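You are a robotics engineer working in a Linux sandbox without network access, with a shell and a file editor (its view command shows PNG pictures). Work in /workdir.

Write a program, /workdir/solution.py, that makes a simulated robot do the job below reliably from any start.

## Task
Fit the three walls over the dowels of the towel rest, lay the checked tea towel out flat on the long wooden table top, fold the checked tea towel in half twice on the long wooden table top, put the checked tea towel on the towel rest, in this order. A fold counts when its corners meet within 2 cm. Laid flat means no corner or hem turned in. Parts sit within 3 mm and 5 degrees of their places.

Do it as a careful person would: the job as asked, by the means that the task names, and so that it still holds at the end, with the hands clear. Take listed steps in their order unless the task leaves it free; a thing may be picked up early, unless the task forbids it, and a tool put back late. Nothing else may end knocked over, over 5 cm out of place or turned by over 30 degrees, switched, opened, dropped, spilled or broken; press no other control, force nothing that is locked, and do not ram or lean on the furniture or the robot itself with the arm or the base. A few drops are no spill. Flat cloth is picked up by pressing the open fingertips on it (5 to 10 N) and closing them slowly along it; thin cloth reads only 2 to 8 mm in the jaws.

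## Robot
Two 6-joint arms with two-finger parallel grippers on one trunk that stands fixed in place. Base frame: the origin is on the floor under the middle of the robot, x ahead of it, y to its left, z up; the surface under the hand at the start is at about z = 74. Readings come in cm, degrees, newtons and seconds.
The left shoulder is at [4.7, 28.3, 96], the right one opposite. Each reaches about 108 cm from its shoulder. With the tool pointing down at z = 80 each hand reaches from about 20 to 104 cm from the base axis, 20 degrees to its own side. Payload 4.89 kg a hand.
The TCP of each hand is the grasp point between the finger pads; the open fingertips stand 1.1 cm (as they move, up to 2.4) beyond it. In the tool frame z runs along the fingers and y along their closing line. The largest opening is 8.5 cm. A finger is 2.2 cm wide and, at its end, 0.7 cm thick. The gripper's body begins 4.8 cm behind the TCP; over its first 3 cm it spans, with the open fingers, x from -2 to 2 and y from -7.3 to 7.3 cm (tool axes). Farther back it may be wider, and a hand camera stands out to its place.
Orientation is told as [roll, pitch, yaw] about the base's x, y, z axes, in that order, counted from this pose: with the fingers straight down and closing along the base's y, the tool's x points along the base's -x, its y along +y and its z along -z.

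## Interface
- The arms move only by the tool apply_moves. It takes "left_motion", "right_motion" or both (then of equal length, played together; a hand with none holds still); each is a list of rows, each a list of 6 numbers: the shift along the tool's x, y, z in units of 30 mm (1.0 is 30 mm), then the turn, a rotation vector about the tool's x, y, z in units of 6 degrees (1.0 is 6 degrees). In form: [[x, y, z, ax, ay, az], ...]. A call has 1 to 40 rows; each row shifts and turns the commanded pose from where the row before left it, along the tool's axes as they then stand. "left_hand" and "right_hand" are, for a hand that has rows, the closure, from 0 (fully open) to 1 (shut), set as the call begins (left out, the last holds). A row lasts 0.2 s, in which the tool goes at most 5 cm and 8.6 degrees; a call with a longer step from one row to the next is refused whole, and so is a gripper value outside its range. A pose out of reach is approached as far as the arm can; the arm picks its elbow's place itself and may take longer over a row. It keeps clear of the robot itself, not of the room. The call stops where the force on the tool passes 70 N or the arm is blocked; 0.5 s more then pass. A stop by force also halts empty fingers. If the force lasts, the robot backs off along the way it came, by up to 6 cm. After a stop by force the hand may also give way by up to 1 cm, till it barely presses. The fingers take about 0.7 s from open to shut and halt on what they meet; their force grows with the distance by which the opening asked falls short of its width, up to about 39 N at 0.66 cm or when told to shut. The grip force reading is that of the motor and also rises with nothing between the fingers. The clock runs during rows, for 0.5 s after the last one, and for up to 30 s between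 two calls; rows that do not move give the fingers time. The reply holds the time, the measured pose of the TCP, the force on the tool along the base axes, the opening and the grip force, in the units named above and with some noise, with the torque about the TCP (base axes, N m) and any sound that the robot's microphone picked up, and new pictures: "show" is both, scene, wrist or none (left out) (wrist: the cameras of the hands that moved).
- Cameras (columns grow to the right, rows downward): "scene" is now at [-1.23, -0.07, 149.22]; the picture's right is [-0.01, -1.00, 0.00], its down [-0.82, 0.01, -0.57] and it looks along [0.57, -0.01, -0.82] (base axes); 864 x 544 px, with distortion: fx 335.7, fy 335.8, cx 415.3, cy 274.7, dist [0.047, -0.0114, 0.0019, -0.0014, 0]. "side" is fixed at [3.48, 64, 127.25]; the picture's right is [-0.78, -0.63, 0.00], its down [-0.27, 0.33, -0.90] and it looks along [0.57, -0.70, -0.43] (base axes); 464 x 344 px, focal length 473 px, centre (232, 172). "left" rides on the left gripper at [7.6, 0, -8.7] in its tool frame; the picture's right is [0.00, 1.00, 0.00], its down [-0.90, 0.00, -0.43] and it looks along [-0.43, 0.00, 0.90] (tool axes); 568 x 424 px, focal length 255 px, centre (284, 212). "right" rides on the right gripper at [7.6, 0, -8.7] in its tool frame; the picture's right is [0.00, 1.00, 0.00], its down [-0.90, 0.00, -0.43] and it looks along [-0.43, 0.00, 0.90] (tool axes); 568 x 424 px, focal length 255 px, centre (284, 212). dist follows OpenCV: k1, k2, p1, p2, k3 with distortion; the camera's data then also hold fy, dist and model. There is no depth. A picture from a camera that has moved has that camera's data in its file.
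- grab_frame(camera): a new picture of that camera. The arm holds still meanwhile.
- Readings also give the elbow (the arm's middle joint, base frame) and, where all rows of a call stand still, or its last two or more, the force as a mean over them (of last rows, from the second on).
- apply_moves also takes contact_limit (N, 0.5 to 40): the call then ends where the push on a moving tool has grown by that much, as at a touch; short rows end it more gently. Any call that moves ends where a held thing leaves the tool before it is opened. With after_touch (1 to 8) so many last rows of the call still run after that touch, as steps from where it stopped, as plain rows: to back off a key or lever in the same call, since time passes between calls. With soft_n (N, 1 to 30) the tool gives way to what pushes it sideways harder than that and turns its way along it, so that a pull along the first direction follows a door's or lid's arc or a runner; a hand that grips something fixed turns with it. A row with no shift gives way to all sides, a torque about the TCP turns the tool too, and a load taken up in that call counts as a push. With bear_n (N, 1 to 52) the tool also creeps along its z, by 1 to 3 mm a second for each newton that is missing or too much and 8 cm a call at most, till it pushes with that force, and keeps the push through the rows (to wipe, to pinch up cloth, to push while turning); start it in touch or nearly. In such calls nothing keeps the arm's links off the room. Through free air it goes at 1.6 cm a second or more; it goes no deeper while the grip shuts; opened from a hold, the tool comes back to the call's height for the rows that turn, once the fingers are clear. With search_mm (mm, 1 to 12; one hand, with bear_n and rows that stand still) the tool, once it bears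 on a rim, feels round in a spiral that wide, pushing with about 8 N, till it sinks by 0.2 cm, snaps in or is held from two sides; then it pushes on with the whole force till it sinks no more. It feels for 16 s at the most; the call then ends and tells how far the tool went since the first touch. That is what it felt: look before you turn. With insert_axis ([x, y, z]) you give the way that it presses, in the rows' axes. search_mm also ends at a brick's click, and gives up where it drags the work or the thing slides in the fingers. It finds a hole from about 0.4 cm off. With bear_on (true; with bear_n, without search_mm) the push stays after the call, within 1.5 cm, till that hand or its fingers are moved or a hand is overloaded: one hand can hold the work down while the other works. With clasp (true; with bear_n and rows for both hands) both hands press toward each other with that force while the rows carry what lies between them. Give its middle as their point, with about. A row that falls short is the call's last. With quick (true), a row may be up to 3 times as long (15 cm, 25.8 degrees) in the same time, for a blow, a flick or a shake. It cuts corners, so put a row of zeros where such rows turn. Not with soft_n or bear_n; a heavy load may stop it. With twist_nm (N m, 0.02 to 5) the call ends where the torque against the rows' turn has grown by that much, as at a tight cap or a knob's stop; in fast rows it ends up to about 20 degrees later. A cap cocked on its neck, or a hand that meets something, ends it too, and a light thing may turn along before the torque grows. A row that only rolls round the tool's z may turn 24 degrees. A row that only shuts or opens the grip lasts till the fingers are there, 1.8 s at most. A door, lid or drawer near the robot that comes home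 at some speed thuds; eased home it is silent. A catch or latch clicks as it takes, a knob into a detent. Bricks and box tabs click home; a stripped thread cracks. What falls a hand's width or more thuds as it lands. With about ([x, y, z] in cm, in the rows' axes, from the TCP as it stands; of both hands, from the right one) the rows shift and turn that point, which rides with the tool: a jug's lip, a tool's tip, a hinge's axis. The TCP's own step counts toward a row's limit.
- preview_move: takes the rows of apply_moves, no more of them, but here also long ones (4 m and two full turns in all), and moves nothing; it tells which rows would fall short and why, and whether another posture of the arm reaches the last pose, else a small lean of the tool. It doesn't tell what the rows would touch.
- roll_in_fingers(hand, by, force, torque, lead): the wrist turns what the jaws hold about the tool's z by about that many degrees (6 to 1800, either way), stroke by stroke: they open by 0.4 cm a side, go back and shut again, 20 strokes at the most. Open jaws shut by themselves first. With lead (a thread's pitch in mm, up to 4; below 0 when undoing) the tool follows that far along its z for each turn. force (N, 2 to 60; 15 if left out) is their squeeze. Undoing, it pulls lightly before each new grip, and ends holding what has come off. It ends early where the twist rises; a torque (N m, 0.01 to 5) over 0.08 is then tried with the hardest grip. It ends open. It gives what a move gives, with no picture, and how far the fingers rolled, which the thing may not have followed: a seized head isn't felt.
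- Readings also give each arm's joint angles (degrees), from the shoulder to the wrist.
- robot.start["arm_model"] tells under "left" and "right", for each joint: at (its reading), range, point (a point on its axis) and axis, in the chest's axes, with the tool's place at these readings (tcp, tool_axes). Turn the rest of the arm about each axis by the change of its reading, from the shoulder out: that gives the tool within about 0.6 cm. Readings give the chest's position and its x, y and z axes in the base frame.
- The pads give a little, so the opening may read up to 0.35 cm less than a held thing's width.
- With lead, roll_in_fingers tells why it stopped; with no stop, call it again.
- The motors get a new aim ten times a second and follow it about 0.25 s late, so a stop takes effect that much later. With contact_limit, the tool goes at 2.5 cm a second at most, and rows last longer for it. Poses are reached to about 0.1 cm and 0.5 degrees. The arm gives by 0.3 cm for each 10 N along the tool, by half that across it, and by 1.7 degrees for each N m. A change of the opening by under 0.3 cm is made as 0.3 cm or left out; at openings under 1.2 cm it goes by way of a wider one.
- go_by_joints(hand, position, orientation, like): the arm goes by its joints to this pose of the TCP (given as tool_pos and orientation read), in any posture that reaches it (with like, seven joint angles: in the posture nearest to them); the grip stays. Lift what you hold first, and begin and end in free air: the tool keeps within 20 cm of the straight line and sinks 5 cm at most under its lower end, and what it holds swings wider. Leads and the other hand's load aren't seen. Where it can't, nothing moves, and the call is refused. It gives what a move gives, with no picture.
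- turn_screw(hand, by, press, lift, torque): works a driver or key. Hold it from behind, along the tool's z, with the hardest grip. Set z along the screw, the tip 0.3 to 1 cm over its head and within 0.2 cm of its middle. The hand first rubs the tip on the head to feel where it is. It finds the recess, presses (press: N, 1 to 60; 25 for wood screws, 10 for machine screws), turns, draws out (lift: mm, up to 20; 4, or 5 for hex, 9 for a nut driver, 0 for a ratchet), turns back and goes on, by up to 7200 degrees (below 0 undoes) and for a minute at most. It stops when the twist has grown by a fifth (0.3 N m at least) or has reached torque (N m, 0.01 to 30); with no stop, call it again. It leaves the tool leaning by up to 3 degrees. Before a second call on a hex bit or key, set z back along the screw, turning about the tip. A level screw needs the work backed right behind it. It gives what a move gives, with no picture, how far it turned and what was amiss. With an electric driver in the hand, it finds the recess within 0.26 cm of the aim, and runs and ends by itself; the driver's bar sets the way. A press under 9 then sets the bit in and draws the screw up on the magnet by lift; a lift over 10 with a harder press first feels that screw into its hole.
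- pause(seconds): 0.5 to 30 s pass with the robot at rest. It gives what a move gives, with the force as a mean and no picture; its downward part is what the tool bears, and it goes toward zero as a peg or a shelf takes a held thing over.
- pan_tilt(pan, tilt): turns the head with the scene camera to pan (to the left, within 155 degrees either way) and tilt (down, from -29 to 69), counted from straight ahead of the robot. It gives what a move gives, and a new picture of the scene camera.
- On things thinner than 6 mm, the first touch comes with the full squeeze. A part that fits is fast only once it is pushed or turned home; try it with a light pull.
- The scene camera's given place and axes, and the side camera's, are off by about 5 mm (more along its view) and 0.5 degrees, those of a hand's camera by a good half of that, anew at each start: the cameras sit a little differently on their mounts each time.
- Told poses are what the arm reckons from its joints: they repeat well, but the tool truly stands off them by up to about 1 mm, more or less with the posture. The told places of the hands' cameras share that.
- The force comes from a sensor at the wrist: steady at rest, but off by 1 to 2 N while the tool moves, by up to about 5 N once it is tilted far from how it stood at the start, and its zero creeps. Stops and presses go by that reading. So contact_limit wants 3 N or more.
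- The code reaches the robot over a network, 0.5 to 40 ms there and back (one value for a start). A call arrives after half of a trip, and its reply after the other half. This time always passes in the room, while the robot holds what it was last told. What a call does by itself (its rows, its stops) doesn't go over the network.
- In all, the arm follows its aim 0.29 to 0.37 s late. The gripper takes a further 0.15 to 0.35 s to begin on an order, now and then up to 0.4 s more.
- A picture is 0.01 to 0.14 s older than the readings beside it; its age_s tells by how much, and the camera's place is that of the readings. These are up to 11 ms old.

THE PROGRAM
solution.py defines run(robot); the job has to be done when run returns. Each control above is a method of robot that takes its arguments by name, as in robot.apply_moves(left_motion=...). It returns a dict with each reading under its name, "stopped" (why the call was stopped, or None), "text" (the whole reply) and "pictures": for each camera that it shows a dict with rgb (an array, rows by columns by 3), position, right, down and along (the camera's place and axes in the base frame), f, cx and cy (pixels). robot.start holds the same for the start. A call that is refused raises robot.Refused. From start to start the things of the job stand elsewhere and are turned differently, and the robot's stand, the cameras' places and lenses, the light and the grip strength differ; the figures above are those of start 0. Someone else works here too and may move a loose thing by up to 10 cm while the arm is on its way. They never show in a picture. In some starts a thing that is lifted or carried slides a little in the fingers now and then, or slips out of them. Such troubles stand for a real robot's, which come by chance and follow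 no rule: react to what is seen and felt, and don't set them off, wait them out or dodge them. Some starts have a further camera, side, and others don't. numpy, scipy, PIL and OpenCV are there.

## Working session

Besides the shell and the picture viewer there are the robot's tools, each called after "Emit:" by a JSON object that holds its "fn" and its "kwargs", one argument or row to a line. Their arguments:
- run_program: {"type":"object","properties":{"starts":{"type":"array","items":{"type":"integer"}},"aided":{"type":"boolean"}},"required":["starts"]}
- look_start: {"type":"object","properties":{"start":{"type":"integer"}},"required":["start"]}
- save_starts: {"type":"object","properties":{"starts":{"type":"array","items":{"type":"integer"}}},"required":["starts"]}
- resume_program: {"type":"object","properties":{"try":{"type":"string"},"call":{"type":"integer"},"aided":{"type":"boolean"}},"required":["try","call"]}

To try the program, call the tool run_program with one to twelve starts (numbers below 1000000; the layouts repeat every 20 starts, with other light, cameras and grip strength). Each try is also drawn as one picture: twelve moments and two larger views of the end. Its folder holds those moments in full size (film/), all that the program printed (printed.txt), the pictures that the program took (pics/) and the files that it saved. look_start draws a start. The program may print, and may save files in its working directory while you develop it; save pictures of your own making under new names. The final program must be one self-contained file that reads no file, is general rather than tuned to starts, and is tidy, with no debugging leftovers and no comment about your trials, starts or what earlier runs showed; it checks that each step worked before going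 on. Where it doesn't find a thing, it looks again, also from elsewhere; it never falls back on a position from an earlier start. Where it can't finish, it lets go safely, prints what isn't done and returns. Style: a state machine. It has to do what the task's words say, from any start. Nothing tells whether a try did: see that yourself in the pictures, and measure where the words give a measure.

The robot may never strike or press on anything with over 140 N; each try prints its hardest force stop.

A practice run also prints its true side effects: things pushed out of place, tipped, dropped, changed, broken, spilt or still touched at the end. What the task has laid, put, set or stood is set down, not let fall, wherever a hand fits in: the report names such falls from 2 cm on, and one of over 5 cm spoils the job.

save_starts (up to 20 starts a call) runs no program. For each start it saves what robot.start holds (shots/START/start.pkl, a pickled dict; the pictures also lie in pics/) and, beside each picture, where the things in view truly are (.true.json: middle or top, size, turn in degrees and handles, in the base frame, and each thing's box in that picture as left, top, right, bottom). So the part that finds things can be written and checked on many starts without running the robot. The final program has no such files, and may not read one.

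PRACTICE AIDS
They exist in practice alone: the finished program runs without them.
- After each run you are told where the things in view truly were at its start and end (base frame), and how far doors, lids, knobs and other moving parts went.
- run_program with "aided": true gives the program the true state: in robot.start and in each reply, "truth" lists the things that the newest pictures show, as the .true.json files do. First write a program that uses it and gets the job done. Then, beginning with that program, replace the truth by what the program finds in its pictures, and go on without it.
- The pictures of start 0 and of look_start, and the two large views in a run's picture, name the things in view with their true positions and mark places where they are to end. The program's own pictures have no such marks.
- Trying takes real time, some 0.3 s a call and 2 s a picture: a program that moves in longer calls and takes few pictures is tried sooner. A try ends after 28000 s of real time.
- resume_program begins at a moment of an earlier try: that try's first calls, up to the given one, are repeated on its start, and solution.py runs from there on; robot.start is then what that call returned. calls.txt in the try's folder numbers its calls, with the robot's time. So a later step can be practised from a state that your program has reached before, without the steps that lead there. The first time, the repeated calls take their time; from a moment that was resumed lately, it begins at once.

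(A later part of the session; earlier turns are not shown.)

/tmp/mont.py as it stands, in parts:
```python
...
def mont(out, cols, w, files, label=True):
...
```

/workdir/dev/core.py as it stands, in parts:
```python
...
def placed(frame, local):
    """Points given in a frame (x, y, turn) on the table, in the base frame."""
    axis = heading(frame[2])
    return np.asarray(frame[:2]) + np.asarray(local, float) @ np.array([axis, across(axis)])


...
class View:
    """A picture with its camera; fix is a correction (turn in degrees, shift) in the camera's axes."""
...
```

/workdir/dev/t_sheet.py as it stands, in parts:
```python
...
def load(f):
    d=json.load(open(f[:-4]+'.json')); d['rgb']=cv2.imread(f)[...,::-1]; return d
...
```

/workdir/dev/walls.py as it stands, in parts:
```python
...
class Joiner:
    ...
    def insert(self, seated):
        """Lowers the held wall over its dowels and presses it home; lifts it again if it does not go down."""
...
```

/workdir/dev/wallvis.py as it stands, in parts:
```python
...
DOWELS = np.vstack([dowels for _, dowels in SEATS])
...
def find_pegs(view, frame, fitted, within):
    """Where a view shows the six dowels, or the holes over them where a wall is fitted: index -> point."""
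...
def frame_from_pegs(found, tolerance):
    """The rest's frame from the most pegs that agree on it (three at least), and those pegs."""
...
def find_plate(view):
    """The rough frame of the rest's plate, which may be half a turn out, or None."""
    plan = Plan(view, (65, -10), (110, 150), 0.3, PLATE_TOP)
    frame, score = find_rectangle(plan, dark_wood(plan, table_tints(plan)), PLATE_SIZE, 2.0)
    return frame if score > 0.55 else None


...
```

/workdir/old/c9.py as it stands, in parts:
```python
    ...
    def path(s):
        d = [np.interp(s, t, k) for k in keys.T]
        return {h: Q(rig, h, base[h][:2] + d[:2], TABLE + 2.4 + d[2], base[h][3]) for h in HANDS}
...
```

```bash
cd /workdir; cat dev/walls.py
```

```text
# ---------------------------------------------------------------- fitting the walls

GRIP_LEVEL = TABLE + 3.8
CLEARANCE = 0.9
NEAR_LEANS = ((0, 0), (0, 14), (-18, 16), (-24, 24))
# Where the camera stands (before the rest, beside it, height) and the hand's yaw, to measure the camera's mount.
CALIBRATION_VIEWS = ((18, 0, 33, 0), (5, 9, 29, 0), (12, -8, 18, 0), (13, 2, 18, 90), (5, 4, 30, 90),
                     (5, -4, 30, -90), (13, -2, 18, -90))


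class Joiner:
    """Finds the towel rest and fits its walls with the right hand."""

    def __init__(self, rig):
        self.rig = rig
        self.frame = self.edge = None
        self.fitted = set()
        self.in_order = None
        self.home = None

    # ---- looking

    def look_from(self, eye, height, yaw=0.0, hand="right"):
        """A picture with a hand's camera over the place eye."""
        x, y = np.asarray(eye) + CAMERA_IN_TOOL[0] * heading(yaw)
        self.rig.travel({hand: pose_at((max(x, 32), y), TABLE + height, yaw)}, **jaws([hand], FULL_OPENING))
        return self.rig.look(hand)

    def lookouts(self):
        """Pictures from one place after another, to search in."""
        for eye in ((45, -24), (26, -24), (35, -3), (35, -45), (62, -40), (62, -8)):
            yield self.look_from(eye, 36)

    def read_pegs(self, view, frames):
        """The frame, of those offered, under which a view shows most pegs, made exact; and these pegs."""
        readings = [frame_from_pegs(find_pegs(view, frame, self.fitted, 1.2), 0.35) for frame in frames]
        return max(readings, key=lambda reading: len(reading[1]))

    def find_rest(self):
        """Finds the plate, which way round it lies, and the table's edge before it."""
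        self.rig.travel(PARKING, **jaws(HANDS, FULL_OPENING))
        scene = self.rig.look("scene")
        for view in itertools.chain([scene], self.lookouts()):
            rough = find_plate(view)
            for back, height in ((13, 25), (7, 31)) if rough is not None else ():
                view = self.look_from(rough[:2] - [back, 0], height)
                closer = find_plate(view)
                rough = rough if closer is None else closer
                frame, pegs = self.read_pegs(view, [rough, rough + [0, 0, 180]])
                if len(pegs) >= 5:
                    self.frame = frame
                    self.edge = self.edge or find_table_edge(scene, frame)
                    return
        raise Setback("the towel rest was not found")

    def calibrate_camera(self, hand):
        """Learns how a hand's camera really sits from the pegs, seen from several sides."""
        rig, sightings = self.rig, []
        if hand == "left":
            rig.park("right", RIGHT_ASIDE)
        else:
            rig.park("left")
        for back, beside, height, yaw in CALIBRATION_VIEWS:
            view = self.look_from(placed([*self.frame[:2], yaw], [-back, beside]), height, yaw, hand)
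            sightings.append((view, self.read_pegs(view, [self.frame])[1]))
        rig.park(hand)
        if sum(len(pegs) >= 3 for _, pegs in sightings) < 5:
            raise Setback("the dowels were not seen from all sides")
        fix, frame, left_over = calibrate(sightings, self.frame)
        note("calibrated", hand, fix, frame, left_over, [len(p) for _, p in sightings])  # DEV
        if left_over > 0.15:
            raise Setback("the towel rest did not keep its place while it was measured")
        rig.fix[hand], self.frame = fix, frame

    def inspect(self):
        """Looks down on the rest, and learns where it lies and which walls sit on it."""
        self.rig.park("left")
        holes, dowels = {}, {}
        for back, height in ((7, 27), (13, 23), (1, 31)):
            view = self.look_from(self.frame[:2] - [back, 0], height)
            holes = {**find_pegs(view, self.frame, range(3), 1.0), **holes}
            dowels = {**find_pegs(view, self.frame, (), 1.0), **dowels}
            covered = {seat for seat in range(3) if {2 * seat, 2 * seat + 1} <= set(holes)}
            frame, pegs = frame_from_pegs({**dowels, **{i: holes[i] for i in holes if i // 2 in covered}}, 0.25)
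            note("inspect", frame, list(pegs), covered, frame is not None and np.round([np.linalg.norm(placed(frame, DOWELS[i]) - p[:2]) for i, p in pegs.items()], 2))  # DEV
            if len(pegs) == 6:
                break
        if len(pegs) < 4:
            self.frame = None
            raise Setback("the towel rest is not where it was")
        self.frame, self.fitted = frame, {seat for seat in covered if {2 * seat, 2 * seat + 1} <= set(pegs)}

    def seated(self, seat):
        return Wall(SEATS[seat][0], placed(self.frame, SEATS[seat][1]))

    def standing(self, view):
        """The walls that a view shows upright on the table, clear of the rest."""
        return [wall for wall in find_walls(view) if off_plate(self.frame, wall.spine()).min() > 0.5]

    def count_walls(self):
        """The loose walls that stand on the table, and the kinds of those that are missing."""
        walls, missing = [], [SEATS[seat][0] for seat in range(3) if seat not in self.fitted]
        before_rest = (self.look_from(self.frame[:2] - back, 26) for back in ([26, 0], [22, 10], [22, -10]))
        for view in itertools.chain(before_rest, [] if self.in_order else self.lookouts()):
            for wall in self.standing(view):
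                if wall.kind in missing and all(other.distance(wall.middle) > 1.2 for other in walls):
                    walls.append(wall)
                    missing.remove(wall.kind)
            if not missing:
                break
        return walls, missing

    def overview(self):
        """The rest and the table before it, seen from high up and from the same place as last time."""
        eye = self.frame[:2] - [17, 0] if self.in_order is None else self.in_order[0]
        return eye, self.look_from(eye, 40)

    # ---- one wall from the table to its dowels

    def fit_next_wall(self):
        """Fits the next wall, or first stands a wall up where the hand can take it."""
        walls, missing = self.count_walls()
        note("walls", [(w.kind, w.frame) for w in walls], missing)  # DEV
        if missing:
            return self.retrieve(missing[0], walls)
        self.in_order = self.overview()
        seat = min(set(range(3)) - self.fitted)
        wall = min((wall for wall in walls if wall.kind == SEATS[seat][0]),
                   key=lambda wall: np.linalg.norm(wall.middle - self.frame[:2]))
        others = [other for other in walls if other is not wall]
        if not self.rig.reaches("right", self.grip_pose(wall, GRIP_LEVEL, -80)):
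            return self.shift(wall, others, WALL_THICKNESS, self.in_order[1])
        top_over_grip = self.pick(wall, others)
        self.insert(self.aim(seat, top_over_grip))
        return self.let_go("right")

    @staticmethod
    def grip_pose(wall, z, near_yaw):
        """Where the hand holds a wall so that its camera looks down into one hole."""
        yaw = wrap(wall.frame[2], 180, near_yaw)
        return pose_at(wall.middle - max(HOLE_SPAN[wall.kind] / 2 - 8.3, 0) * heading(yaw), z, yaw)

    def lift(self):
        """How far a wall is raised to pass over the others."""
        return WALL_HEIGHT + CLEARANCE + (PLATE_TOP - TABLE if self.fitted else 0)

    def holds(self, hand, width=WALL_THICKNESS):
        return width - 0.3 < self.rig.opening(hand) < width + 0.25

    def carry(self, hand, route):
        self.rig.go({hand: route}, 12.0)
        if self.rig.opening(hand) < WALL_THICKNESS - 0.3:
            raise Setback("the wall slipped out of the fingers")

    def pick(self, wall, others):
        """Takes a wall off the table; returns how far its top then lies over the grip."""
        rig = self.rig
        rig.travel({"right": self.grip_pose(wall, TABLE + 15, -80)})
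        close = [seen for seen in self.standing(rig.look("right")) if np.linalg.norm(seen.middle - wall.middle) < 1.2]
        if not close:
            raise Setback("the wall is not where it was seen")
        grip = self.grip_pose(close[0], GRIP_LEVEL, -80)
        gap = min([other.distance(grip) - WALL_THICKNESS for other in others] + [4.0])
        rig.go({"right": raised(grip, 2.9)}, **jaws(["right"], np.clip(WALL_THICKNESS + gap - FINGER_THICKNESS, 2.05, 3.2)))
        rig.settle("right", raised(grip, 2.9))
        if rig.move({"right": grip}, 2.5, contact_limit=8):
            raise Setback("the fingers met something beside the wall")
        rig.hold(["right"], **jaws(["right"], 0))
        if not self.holds("right"):
            raise Setback("the wall did not come into the fingers")
        self.home = rig.pose("right")
        self.carry("right", raised(self.home, self.lift()))
        return TABLE + WALL_HEIGHT - self.home[2]

    def aim(self, seat, top_over_grip):
        """Carries the held wall beside its dowels, sights hole and dowel, and returns the pose that seats it."""
        rig, place = self.rig, self.seated(seat)
        grip = self.grip_pose(place, GRIP_LEVEL + self.lift(), -80 if place.kind == "long" else 10)
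        inward = across(heading(grip[3]))
        self.carry("right", shifted(grip, 3 * inward * np.sign(inward @ (self.frame[:2] - place.middle))))
        view, pose = rig.look("right"), rig.pose("right")
        near, far = sorted(place.holes, key=lambda dowel: dowel @ heading(grip[3]))
        held = find_held_wall(view, pose, np.linalg.norm(near - grip[:2]), pose[2] + top_over_grip)
        dowel = find_disc(view, near, DOWEL_TOP, DOWEL_RADIUS, 1, 0.6)
        if held is None or dowel is None:
            raise Setback("the hole and its dowel were not both seen")
        hole, direction = held
        turn = wrap(bearing(near - far) - direction)
        note("aim", "dowel off", dowel - near, "hole in tool", placed([0, 0, -pose[3]], hole - pose[:2]), "wall dir", wrap(direction - pose[3] - 180), "turn", turn)  # DEV
        return pose_at(dowel - placed([0, 0, turn], hole - pose[:2]), PLATE_TOP + WALL_HEIGHT - top_over_grip, pose[3] + turn)

    def insert(self, seated):
        """Lowers the held wall over its dowels and presses it home; lifts it again if it does not go down."""
        rig = self.rig
        above = raised(seated, rig.pose("right")[2] - seated[2])
        over = raised(seated, DOWEL_TOP - PLATE_TOP + 0.8)
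        self.carry("right", [above, over])
        rig.settle("right", over)
        rig.move({"right": raised(seated, -0.3)}, 2.5, contact_limit=8)
        note("inserted", rig.pose("right") - seated, rig.force("right"), rig.now["right_moment"])  # DEV
        if self.holds("right") and rig.pose("right")[2] > seated[2] + 1.0:
            rig.hold(["right"], 2, bear_n=18, search_mm=3)
            note("searched", rig.pose("right") - seated, rig.force("right"))  # DEV
        if not self.holds("right"):
            raise Setback("the wall slipped out of the fingers")
        rig.hold(["right"], 6, bear_n=20)
        note("pressed", rig.pose("right") - seated, rig.force("right"), rig.now["right_moment"])  # DEV
        if rig.pose("right")[2] > seated[2] + 0.5:
            self.carry("right", above)
            raise Setback("the wall did not go down over its dowels")

    def let_go(self, hand):
        """Opens the fingers a little and draws them back."""
        rig, self.home = self.rig, None
        rig.hold([hand], **jaws([hand], min(rig.opening(hand) + 0.7, FULL_OPENING)))
        rig.go({hand: advanced(rig.pose(hand), -8)}, 12.0)

    def set_down(self, hand, pose):
        """Carries the held wall over a pose and lowers it until it stands."""
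        rig, here = self.rig, self.rig.pose(hand)
        level = max(here[2], pose[2] + self.lift())
        self.carry(hand, [raised(here, level - here[2]), raised(pose, level - pose[2]), raised(pose, 2.5)])
        rig.move({hand: raised(pose, -1.5)}, 2.5, contact_limit=4)
        self.let_go(hand)

    def put_back(self):
        """Sets a wall that is still in the fingers down on the table, and frees the hands."""
        for hand in HANDS:
            if self.home is not None and self.rig.now[hand + "_grasp_force"] > 5 and self.rig.opening(hand) > 1:
                self.set_down(hand, self.home)
        self.home = None
        self.rig.travel({hand: raised(self.rig.tip(hand), max(TABLE + 14 - self.rig.tip(hand)[2], 0)) for hand in HANDS})
        self.rig.park("left")

    # ---- walls that have fallen or stand too near

    def retrieve(self, kind, standing):
        """Looks for a wall that no longer stands on the table, and stands it there."""
        if self.in_order is None:
            raise Setback(f"the {kind} wall was not found")
        _, view = self.overview()
        wall = find_stray(view, self.in_order[1], self.frame, standing, kind)
        if wall is None:
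            raise Setback(f"the {kind} wall was not found")
        known = standing + [self.seated(seat) for seat in self.fitted]
        yaw, floor = wrap(wall.frame[2], 180, -40), self.floor_at(wall.middle)
        close = self.look_from(wall.middle - (wall.length / 2 - 4) * heading(yaw), 18, yaw)
        sightings = [(seen, WALL_THICKNESS) for seen in find_walls(close, floor) if seen.kind == kind]
        sightings += [(find_top_face(close, wall, floor, width), width) for width in (WALL_HEIGHT, WALL_THICKNESS)]
        guess = wall  # DEV
        wall, width = next(((seen, width) for seen, width in sightings if seen and wall.distance(seen.middle) < 4
                            and all(other.distance(seen.middle) > 1 for other in known)), (wall, WALL_HEIGHT))
        keep("stray", self, view, close, guess, [wall], standing)  # DEV
        for other in standing if width == WALL_HEIGHT else ():
            if other.distance(wall.middle) < (WALL_HEIGHT + WALL_THICKNESS) / 2 + FINGER_THICKNESS + 0.6:
                return self.shift(other, [third for third in standing if third is not other], WALL_THICKNESS, view)
        return self.shift(wall, standing, width, view)

    def floor_at(self, point):
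        return PLATE_TOP if off_plate(self.frame, point) < 0 else TABLE

    def finger_room(self, wall, others, width):
        """Where along and beside a wall's middle the open fingers have most room, and how wide they then open."""
        upright = others + [self.seated(seat) for seat in self.fitted]
        dowels = placed(self.frame, DOWELS)
        widest = width / 2 + (0.7 if width == WALL_THICKNESS else 2.2)
        distances = np.arange(width / 2 + 0.2, widest + FINGER_THICKNESS, 0.1)

        def room(along, side):
            points = placed(wall.frame, np.dstack(np.meshgrid(along + np.linspace(-1.3, 1.3, 5), side * distances)))
            taken = np.linalg.norm(points[:, :, None] - dowels, axis=-1).min(-1) < 0.6
            taken |= (off_plate(self.frame, points) < 0) & (self.floor_at(wall.middle) == TABLE)
            for other in upright:
                taken |= other.distance(points) < WALL_THICKNESS / 2 + 0.1
            first = distances[taken.any(1)].min(initial=distances[-1])
            return max(first - FINGER_THICKNESS, distances[0])

        along = max((0, -1.5, 1.5, -3, 3), key=lambda along: min(room(along, 1), room(along, -1)) - 0.02 * abs(along))
        return along, (room(along, 1) - room(along, -1)) / 2, room(along, 1) + room(along, -1)

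    def shift(self, wall, others, width, view):
        """Takes a wall that is this wide from above, and stands it on a free place before the rest."""
        rig, floor = self.rig, self.floor_at(wall.middle)
        along, beside, opening = self.finger_room(wall, others, width)
        yaw = wrap(wall.frame[2], 180, -40)
        spot = placed(wall.frame, [along, beside])
        grips = (advanced(pose_at(spot, floor + 0.3 + np.radians(max(np.abs(lean))) * (opening / 2 + 1), yaw, lean),
                          -FINGERTIP) for lean in NEAR_LEANS)
        grip = next((grip for grip in grips if rig.reaches("right", grip)), None)
        if grip is None:
            raise Setback("a wall is out of reach")
        rig.go({"right": raised(grip, 14)}, **jaws(["right"], opening + 0.05 * np.abs(grip[4:]).max()))
        rig.go({"right": raised(grip, 5)})
        rig.settle("right", raised(grip, 5))
        if rig.move({"right": grip}, 2.5, contact_limit=4):
            rig.move({"right": raised(rig.pose("right"), 0.3)}, 5.0)
        note("shift", wall.frame, width, along, beside, opening, rig.pose("right") - grip)  # DEV
        rig.move({"right": shifted(rig.pose("right"), placed([0, 0, wall.frame[2]], [0, -beside]))}, 2.5, **jaws(["right"], 0))
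        rig.hold(["right"], **jaws(["right"], 0))
        note("closed", rig.opening("right"), rig.force("right"))  # DEV
        lying = self.holds("right", WALL_HEIGHT)
        if not (lying or self.holds("right")):
            self.let_go("right")
            raise Setback("the wall did not come squarely into the fingers")
        place = find_free_place(view, self.frame, self.edge, wall)
        ahead = (placed(wall.frame, [along, 0]) - wall.middle) @ heading(yaw)
        self.home = pose_at(placed(place, [ahead, 0]), rig.pose("right")[2] - floor + TABLE, place[2])
        if lying:
            self.stand_up(place, ahead)
        self.set_down("left" if lying else "right", self.home)

    def stand_up(self, place, ahead):
        """Turns a wall that was taken lying by a quarter, as the left hand takes it over from the right."""
        rig, here = self.rig, self.rig.pose("right")
        self.carry("right", raised(here, self.lift() + 1))
        spot = np.array([max(place[0], 40) + 6.5, place[1] + 10])
        giver = pose_at(spot, TABLE + 11, 0, lean_toward([0, 1], 45))
        core = advanced(giver, -0.5)
        taker = advanced(pose_at(core[:2] - [6.5, 0], core[2], 0, lean_toward([0, -1], 45)), 0.6 - FINGERTIP)
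        self.carry("right", advanced(giver, -FINGERTIP))
        rig.go({"left": [raised(advanced(taker, -16), 6), advanced(taker, -8)]}, **jaws(["left"], 5.0))
        rig.go({"left": taker}, 8.0)
        rig.hold(["left"], **jaws(["left"], 0))
        note("handover", rig.opening("left"), rig.opening("right"), rig.force("left"), rig.force("right"))  # DEV
        if not self.holds("left"):
            rig.hold(["left"], **jaws(["left"], 5.0))
            rig.go({"left": advanced(taker, -12)})
            rig.park("left")
            raise Setback("the left hand did not get the wall")
        self.let_go("right")
        self.home = pose_at(placed(place, [ahead - 6.5, 0]), TABLE + WALL_HEIGHT / 2 - 0.6 + FINGERTIP, place[2])
        rig.park("right", RIGHT_ASIDE)
```

```bash
cd /workdir; sed -n 1,134p dev/wallvis.py; cat > /tmp/t.py <<'E'
import sys; sys.path.insert(0,'/workdir/dev')
from t_sheet import *
d='/workdir/runs/043_start78'; ims=[]
truth=np.array([65.9,-14.5,-97.0])
for f in sorted(glob.glob(d+'/pics/*right.png'))[:12]:
    v=View(load(f)); r=find_plate(v)
    out=[]
    if r is not None:
        for fr in (r,r+[0,0,180]):
            p=find_pegs(v,fr,set(),1.2); out.append((len(p),len(frame_from_pegs(p,0.35)[1])))
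    p=find_pegs(v,truth,set(),1.2)
    print(f[-13:],v.eye,r,out,'true-frame',{i:np.round(q[:2]-placed(truth,DOWELS[i]),2).tolist() for i,q in p.items()})
    ims.append(v.rgb[...,::-1].copy())
mont('/workdir/v/a.png',3,568,ims[:6])
E
python3 /tmp/t.py
```

```text
# ---------------------------------------------------------------- finding the rest and its walls

PLATE_SIZE = np.array([31.4, 24.0])
PLATE_TOP = TABLE + 1.2
DOWEL_TOP = TABLE + 3.0
WALL_HEIGHT = 3.6
WALL_THICKNESS = 1.6
HOLE_RADIUS = 0.45
DOWEL_RADIUS = 0.38
HOLE_SPAN = {"long": 23.0, "short": 14.0}
WALL_OVERHANG = 4.0
# Each wall's dowels in the rest's frame, whose y points from the open side to the long wall.
SEATS = (("long", np.array([[-11.5, 11.1], [11.5, 11.1]])),
         ("short", np.array([[-14.8, -7.9], [-14.8, 6.1]])),
         ("short", np.array([[14.8, -7.9], [14.8, 6.1]])))
DOWELS = np.vstack([dowels for _, dowels in SEATS])


class Wall:
    """A wall of a kind, placed by the two points over its holes."""

    def __init__(self, kind, holes):
        self.kind, self.holes = kind, np.asarray(holes)
        self.frame = np.append(self.holes.mean(0), bearing(self.holes[1] - self.holes[0]))
        self.middle = self.frame[:2]
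        self.length = HOLE_SPAN[kind] + 2 * WALL_OVERHANG

    @classmethod
    def at(cls, kind, frame):
        return cls(kind, placed(frame, [[-HOLE_SPAN[kind] / 2, 0], [HOLE_SPAN[kind] / 2, 0]]))

    def spine(self):
        return placed(self.frame, np.outer(np.linspace(-0.5, 0.5, 41), [self.length, 0]))

    def distance(self, points):
        """How far points lie from the wall's middle line."""
        return np.linalg.norm(np.maximum(np.abs(seen_from(self.frame, points)) - [self.length / 2, 0], 0), axis=-1)


def off_plate(rest, points):
    """How far points lie outside the rest's plate; inside it is below zero."""
    return np.max(np.abs(seen_from(rest, points)) - PLATE_SIZE / 2, axis=-1)


def dark_wood(plan, table):
    red, yellow, bright = tints(plan.rgb)
    red, yellow = red - table[0], yellow - table[1]
    return (plan.seen & (red > 0.04) & (red < 0.5) & (red - 0.4 * yellow > 0.075) & (yellow > -0.2)
            & (bright > 3.0))


def ring_response(plan, radius):
    """At each cell, how steadily the picture darkens outward across a circle of that radius (-1 to 1)."""
    bright = tints(plan.rgb, 0.04 / plan.step)[2]
    slopes = [cv2.Sobel(bright, cv2.CV_32F, 1 - i, i, scale=0.125 / plan.step) for i in range(2)]
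    size = np.hypot(*slopes) + 0.6
    reach = int((radius + 0.2) / plan.step) + 1
    offsets = np.meshgrid(*[np.arange(-reach, reach + 1) * plan.step] * 2)
    distance = np.hypot(*offsets) + 1e-6
    ring = np.exp(-0.5 * ((distance - radius) / max(0.05, 0.6 * plan.step)) ** 2)
    return -sum(cv2.filter2D(slope / size, -1, (ring / ring.sum() * offset / distance).astype(np.float32))
                for slope, offset in zip(slopes, offsets)) * plan.seen


def find_disc(view, near, z, radius, sign, within):
    """The middle of a pale (sign 1) or dark (sign -1) disc on the level z near a place, or None."""
    plan = Plan(view, near, 2 * (within + radius + 0.3), 0.025, z)
    response = sign * ring_response(plan, radius)
    rows, columns = np.indices(response.shape)
    response[np.linalg.norm(plan.place(np.dstack([columns, rows])) - near, axis=-1) > within] = -1
    row, column = np.unravel_index(response.argmax(), response.shape)
    place = plan.place([column, row])
    if response[row, column] < 0.42 or plan.sample(ndimage.minimum_filter(plan.seen, 41), [place])[0] < 1:
        return None
    peak = np.maximum(response - 0.9 * response[row, column], 0) * (np.hypot(rows - row, columns - column) < 8)
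    return plan.place(ndimage.center_of_mass(peak)[::-1])


def fit_frame(local, found):
    """The frame (x, y, turn) that best carries local points onto found ones, and each point's miss."""
    a, b = local - local.mean(0), found - found.mean(0)
    turn = bearing([np.sum(a * b), np.sum(a[:, 0] * b[:, 1] - a[:, 1] * b[:, 0])])
    frame = np.append(found.mean(0) - placed([0, 0, turn], local.mean(0)), turn)
    return frame, np.linalg.norm(placed(frame, local) - found, axis=1)


def find_pegs(view, frame, fitted, within):
    """Where a view shows the six dowels, or the holes over them where a wall is fitted: index -> point."""
    found = {}
    for index, near in enumerate(placed(frame, DOWELS)):
        z, radius, sign = ((PLATE_TOP + WALL_HEIGHT, HOLE_RADIUS, -1) if index // 2 in fitted
                           else (DOWEL_TOP, DOWEL_RADIUS, 1))
        place = find_disc(view, near, z, radius, sign, within)
        if place is not None:
            found[index] = np.append(place, z)
    return found


def frame_from_pegs(found, tolerance):
    """The rest's frame from the most pegs that agree on it (three at least), and those pegs."""
    for count in range(len(found), 2, -1):
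        for chosen in itertools.combinations(found, count):
            frame, misses = fit_frame(DOWELS[list(chosen)], np.array([found[i][:2] for i in chosen]))
            if misses.max() < tolerance:
                return frame, {i: found[i] for i in chosen}
    return None, {}


def find_rectangle(plan, mask, size, margin):
    """The frame of the rectangle of this size that a mask fills best within a bare margin, and how well (up to 1)."""
    signed = np.where(plan.seen, 2.0 * mask - 1, 0).astype(np.float32)
    reach = int((np.linalg.norm(size) / 2 + 1.5 * margin) / plan.step) + 1
    best = (0.0, None)
    for turn in range(0, 180, 3):
        kernel = np.zeros((2 * reach + 1, 2 * reach + 1), np.float32)
        for rim, weight in ((margin, -1.0), (0.0, 1.0)):
            outline = placed([0, 0, turn], (np.asarray(size) / 2 + rim) * QUADRANTS)
            cv2.fillConvexPoly(kernel, np.round(outline / plan.step + reach).astype(np.int32), weight)
        _, score, _, cell = cv2.minMaxLoc(cv2.filter2D(signed, -1, kernel / np.abs(kernel).sum(),
                                                       borderType=cv2.BORDER_CONSTANT))
        if score > best[0]:
            best = (score, np.append(plan.place(cell), turn))
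    return best[1], best[0]


def find_plate(view):
    """The rough frame of the rest's plate, which may be half a turn out, or None."""
    plan = Plan(view, (65, -10), (110, 150), 0.3, PLATE_TOP)
    frame, score = find_rectangle(plan, dark_wood(plan, table_tints(plan)), PLATE_SIZE, 2.0)
    return frame if score > 0.55 else None


000_right.png [ 55.6 -27.9 111.3] [ 65.6 -15.2  84. ] [(0, 0), (5, 4)] true-frame {0: [-0.59, -0.39], 1: [-0.34, 0.09], 3: [-0.53, -0.55], 4: [0.08, -0.09], 5: [-0.23, 0.06]}
004_right.png [ 51.4 -15.  110. ] [ 65.6 -14.6  84. ] [(0, 0), (5, 3)] true-frame {0: [-0.56, -0.07], 1: [-0.33, 0.43], 2: [-0.26, -0.42], 4: [0.06, 0.31], 5: [-0.21, 0.45]}
006_right.png [ 58.6 -14.8 116.1] [ 65.9 -15.   84. ] [(0, 0), (6, 4)] true-frame {0: [-0.34, -0.07], 1: [-0.1, 0.29], 2: [-0.03, -0.4], 3: [-0.29, -0.25], 4: [0.26, 0.24], 5: [0.07, 0.33]}
009_right.png [ 44.9 -24.1 121. ] [ 65.6 -15.   84. ] [(0, 0), (5, 5)] true-frame {1: [-0.35, 0.08], 2: [-0.32, -0.49], 3: [-0.55, -0.31], 4: [-0.04, 0.0], 5: [-0.2, 0.16]}
011_right.png [ 52.6 -15.1 110.1] [ 65.9 -14.3  84. ] [(0, 0), (6, 4)] true-frame {0: [-0.54, -0.08], 1: [-0.29, 0.39], 2: [-0.17, -0.41], 3: [-0.49, -0.23], 4: [0.08, 0.28], 5: [-0.19, 0.36]}
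013_right.png [ 58.8 -14.4 116.1] [ 65.9 -14.6  84. ] [(0, 0), (6, 4)] true-frame {0: [-0.33, -0.08], 1: [-0.14, 0.34], 2: [0.03, -0.38], 3: [-0.29, -0.24], 4: [0.29, 0.26], 5: [0.0, 0.34]}
016_right.png [ 26.  -24.1 121. ] [ 65.3 -14.6  84. ] [(1, 0), (5, 4)] true-frame {0: [-0.72, 0.07], 1: [-0.33, 0.31], 3: [-0.65, -0.21], 4: [-0.19, 0.13], 5: [-0.25, 0.26]}
018_right.png [ 52.2 -14.7 110.1] [ 65.9 -14.3  84. ] [(0, 0), (6, 3)] true-frame {0: [-0.52, -0.05], 1: [-0.3, 0.38], 2: [-0.25, -0.4], 3: [-0.46, -0.25], 4: [0.09, 0.32], 5: [-0.16, 0.39]}
021_right.png [ 58.8 -14.5 116.1] [ 65.9 -15.   84. ] [(0, 0), (6, 4)] true-frame {0: [-0.31, -0.12], 1: [-0.15, 0.26], 2: [-0.03, -0.45], 3: [-0.27, -0.3], 4: [0.27, 0.19], 5: [-0.02, 0.25]}
023_right.png [ 34.9  -3.  121.1] [ 65.6 -14.3  84. ] [(1, 0), (5, 4)] true-frame {0: [-0.41, 0.23], 2: [-0.29, 0.02], 3: [-0.42, 0.11], 4: [0.03, 0.42], 5: [0.76, -0.57]}
026_right.png [ 52.6 -14.5 110. ] [ 65.6 -15.   84. ] [(1, 0), (6, 4)] true-frame {0: [-0.55, -0.05], 1: [-0.29, 0.4], 2: [-0.2, -0.4], 3: [-0.52, -0.21], 4: [0.12, 0.3], 5: [-0.16, 0.41]}
028_right.png [ 58.6 -15.1 116.1] [ 65.9 -15.   84. ] [(0, 0), (6, 4)] true-frame {0: [-0.34, -0.09], 1: [-0.2, 0.3], 2: [0.02, -0.48], 3: [-0.31, -0.22], 4: [0.26, 0.2], 5: [-0.0, 0.32]}
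```

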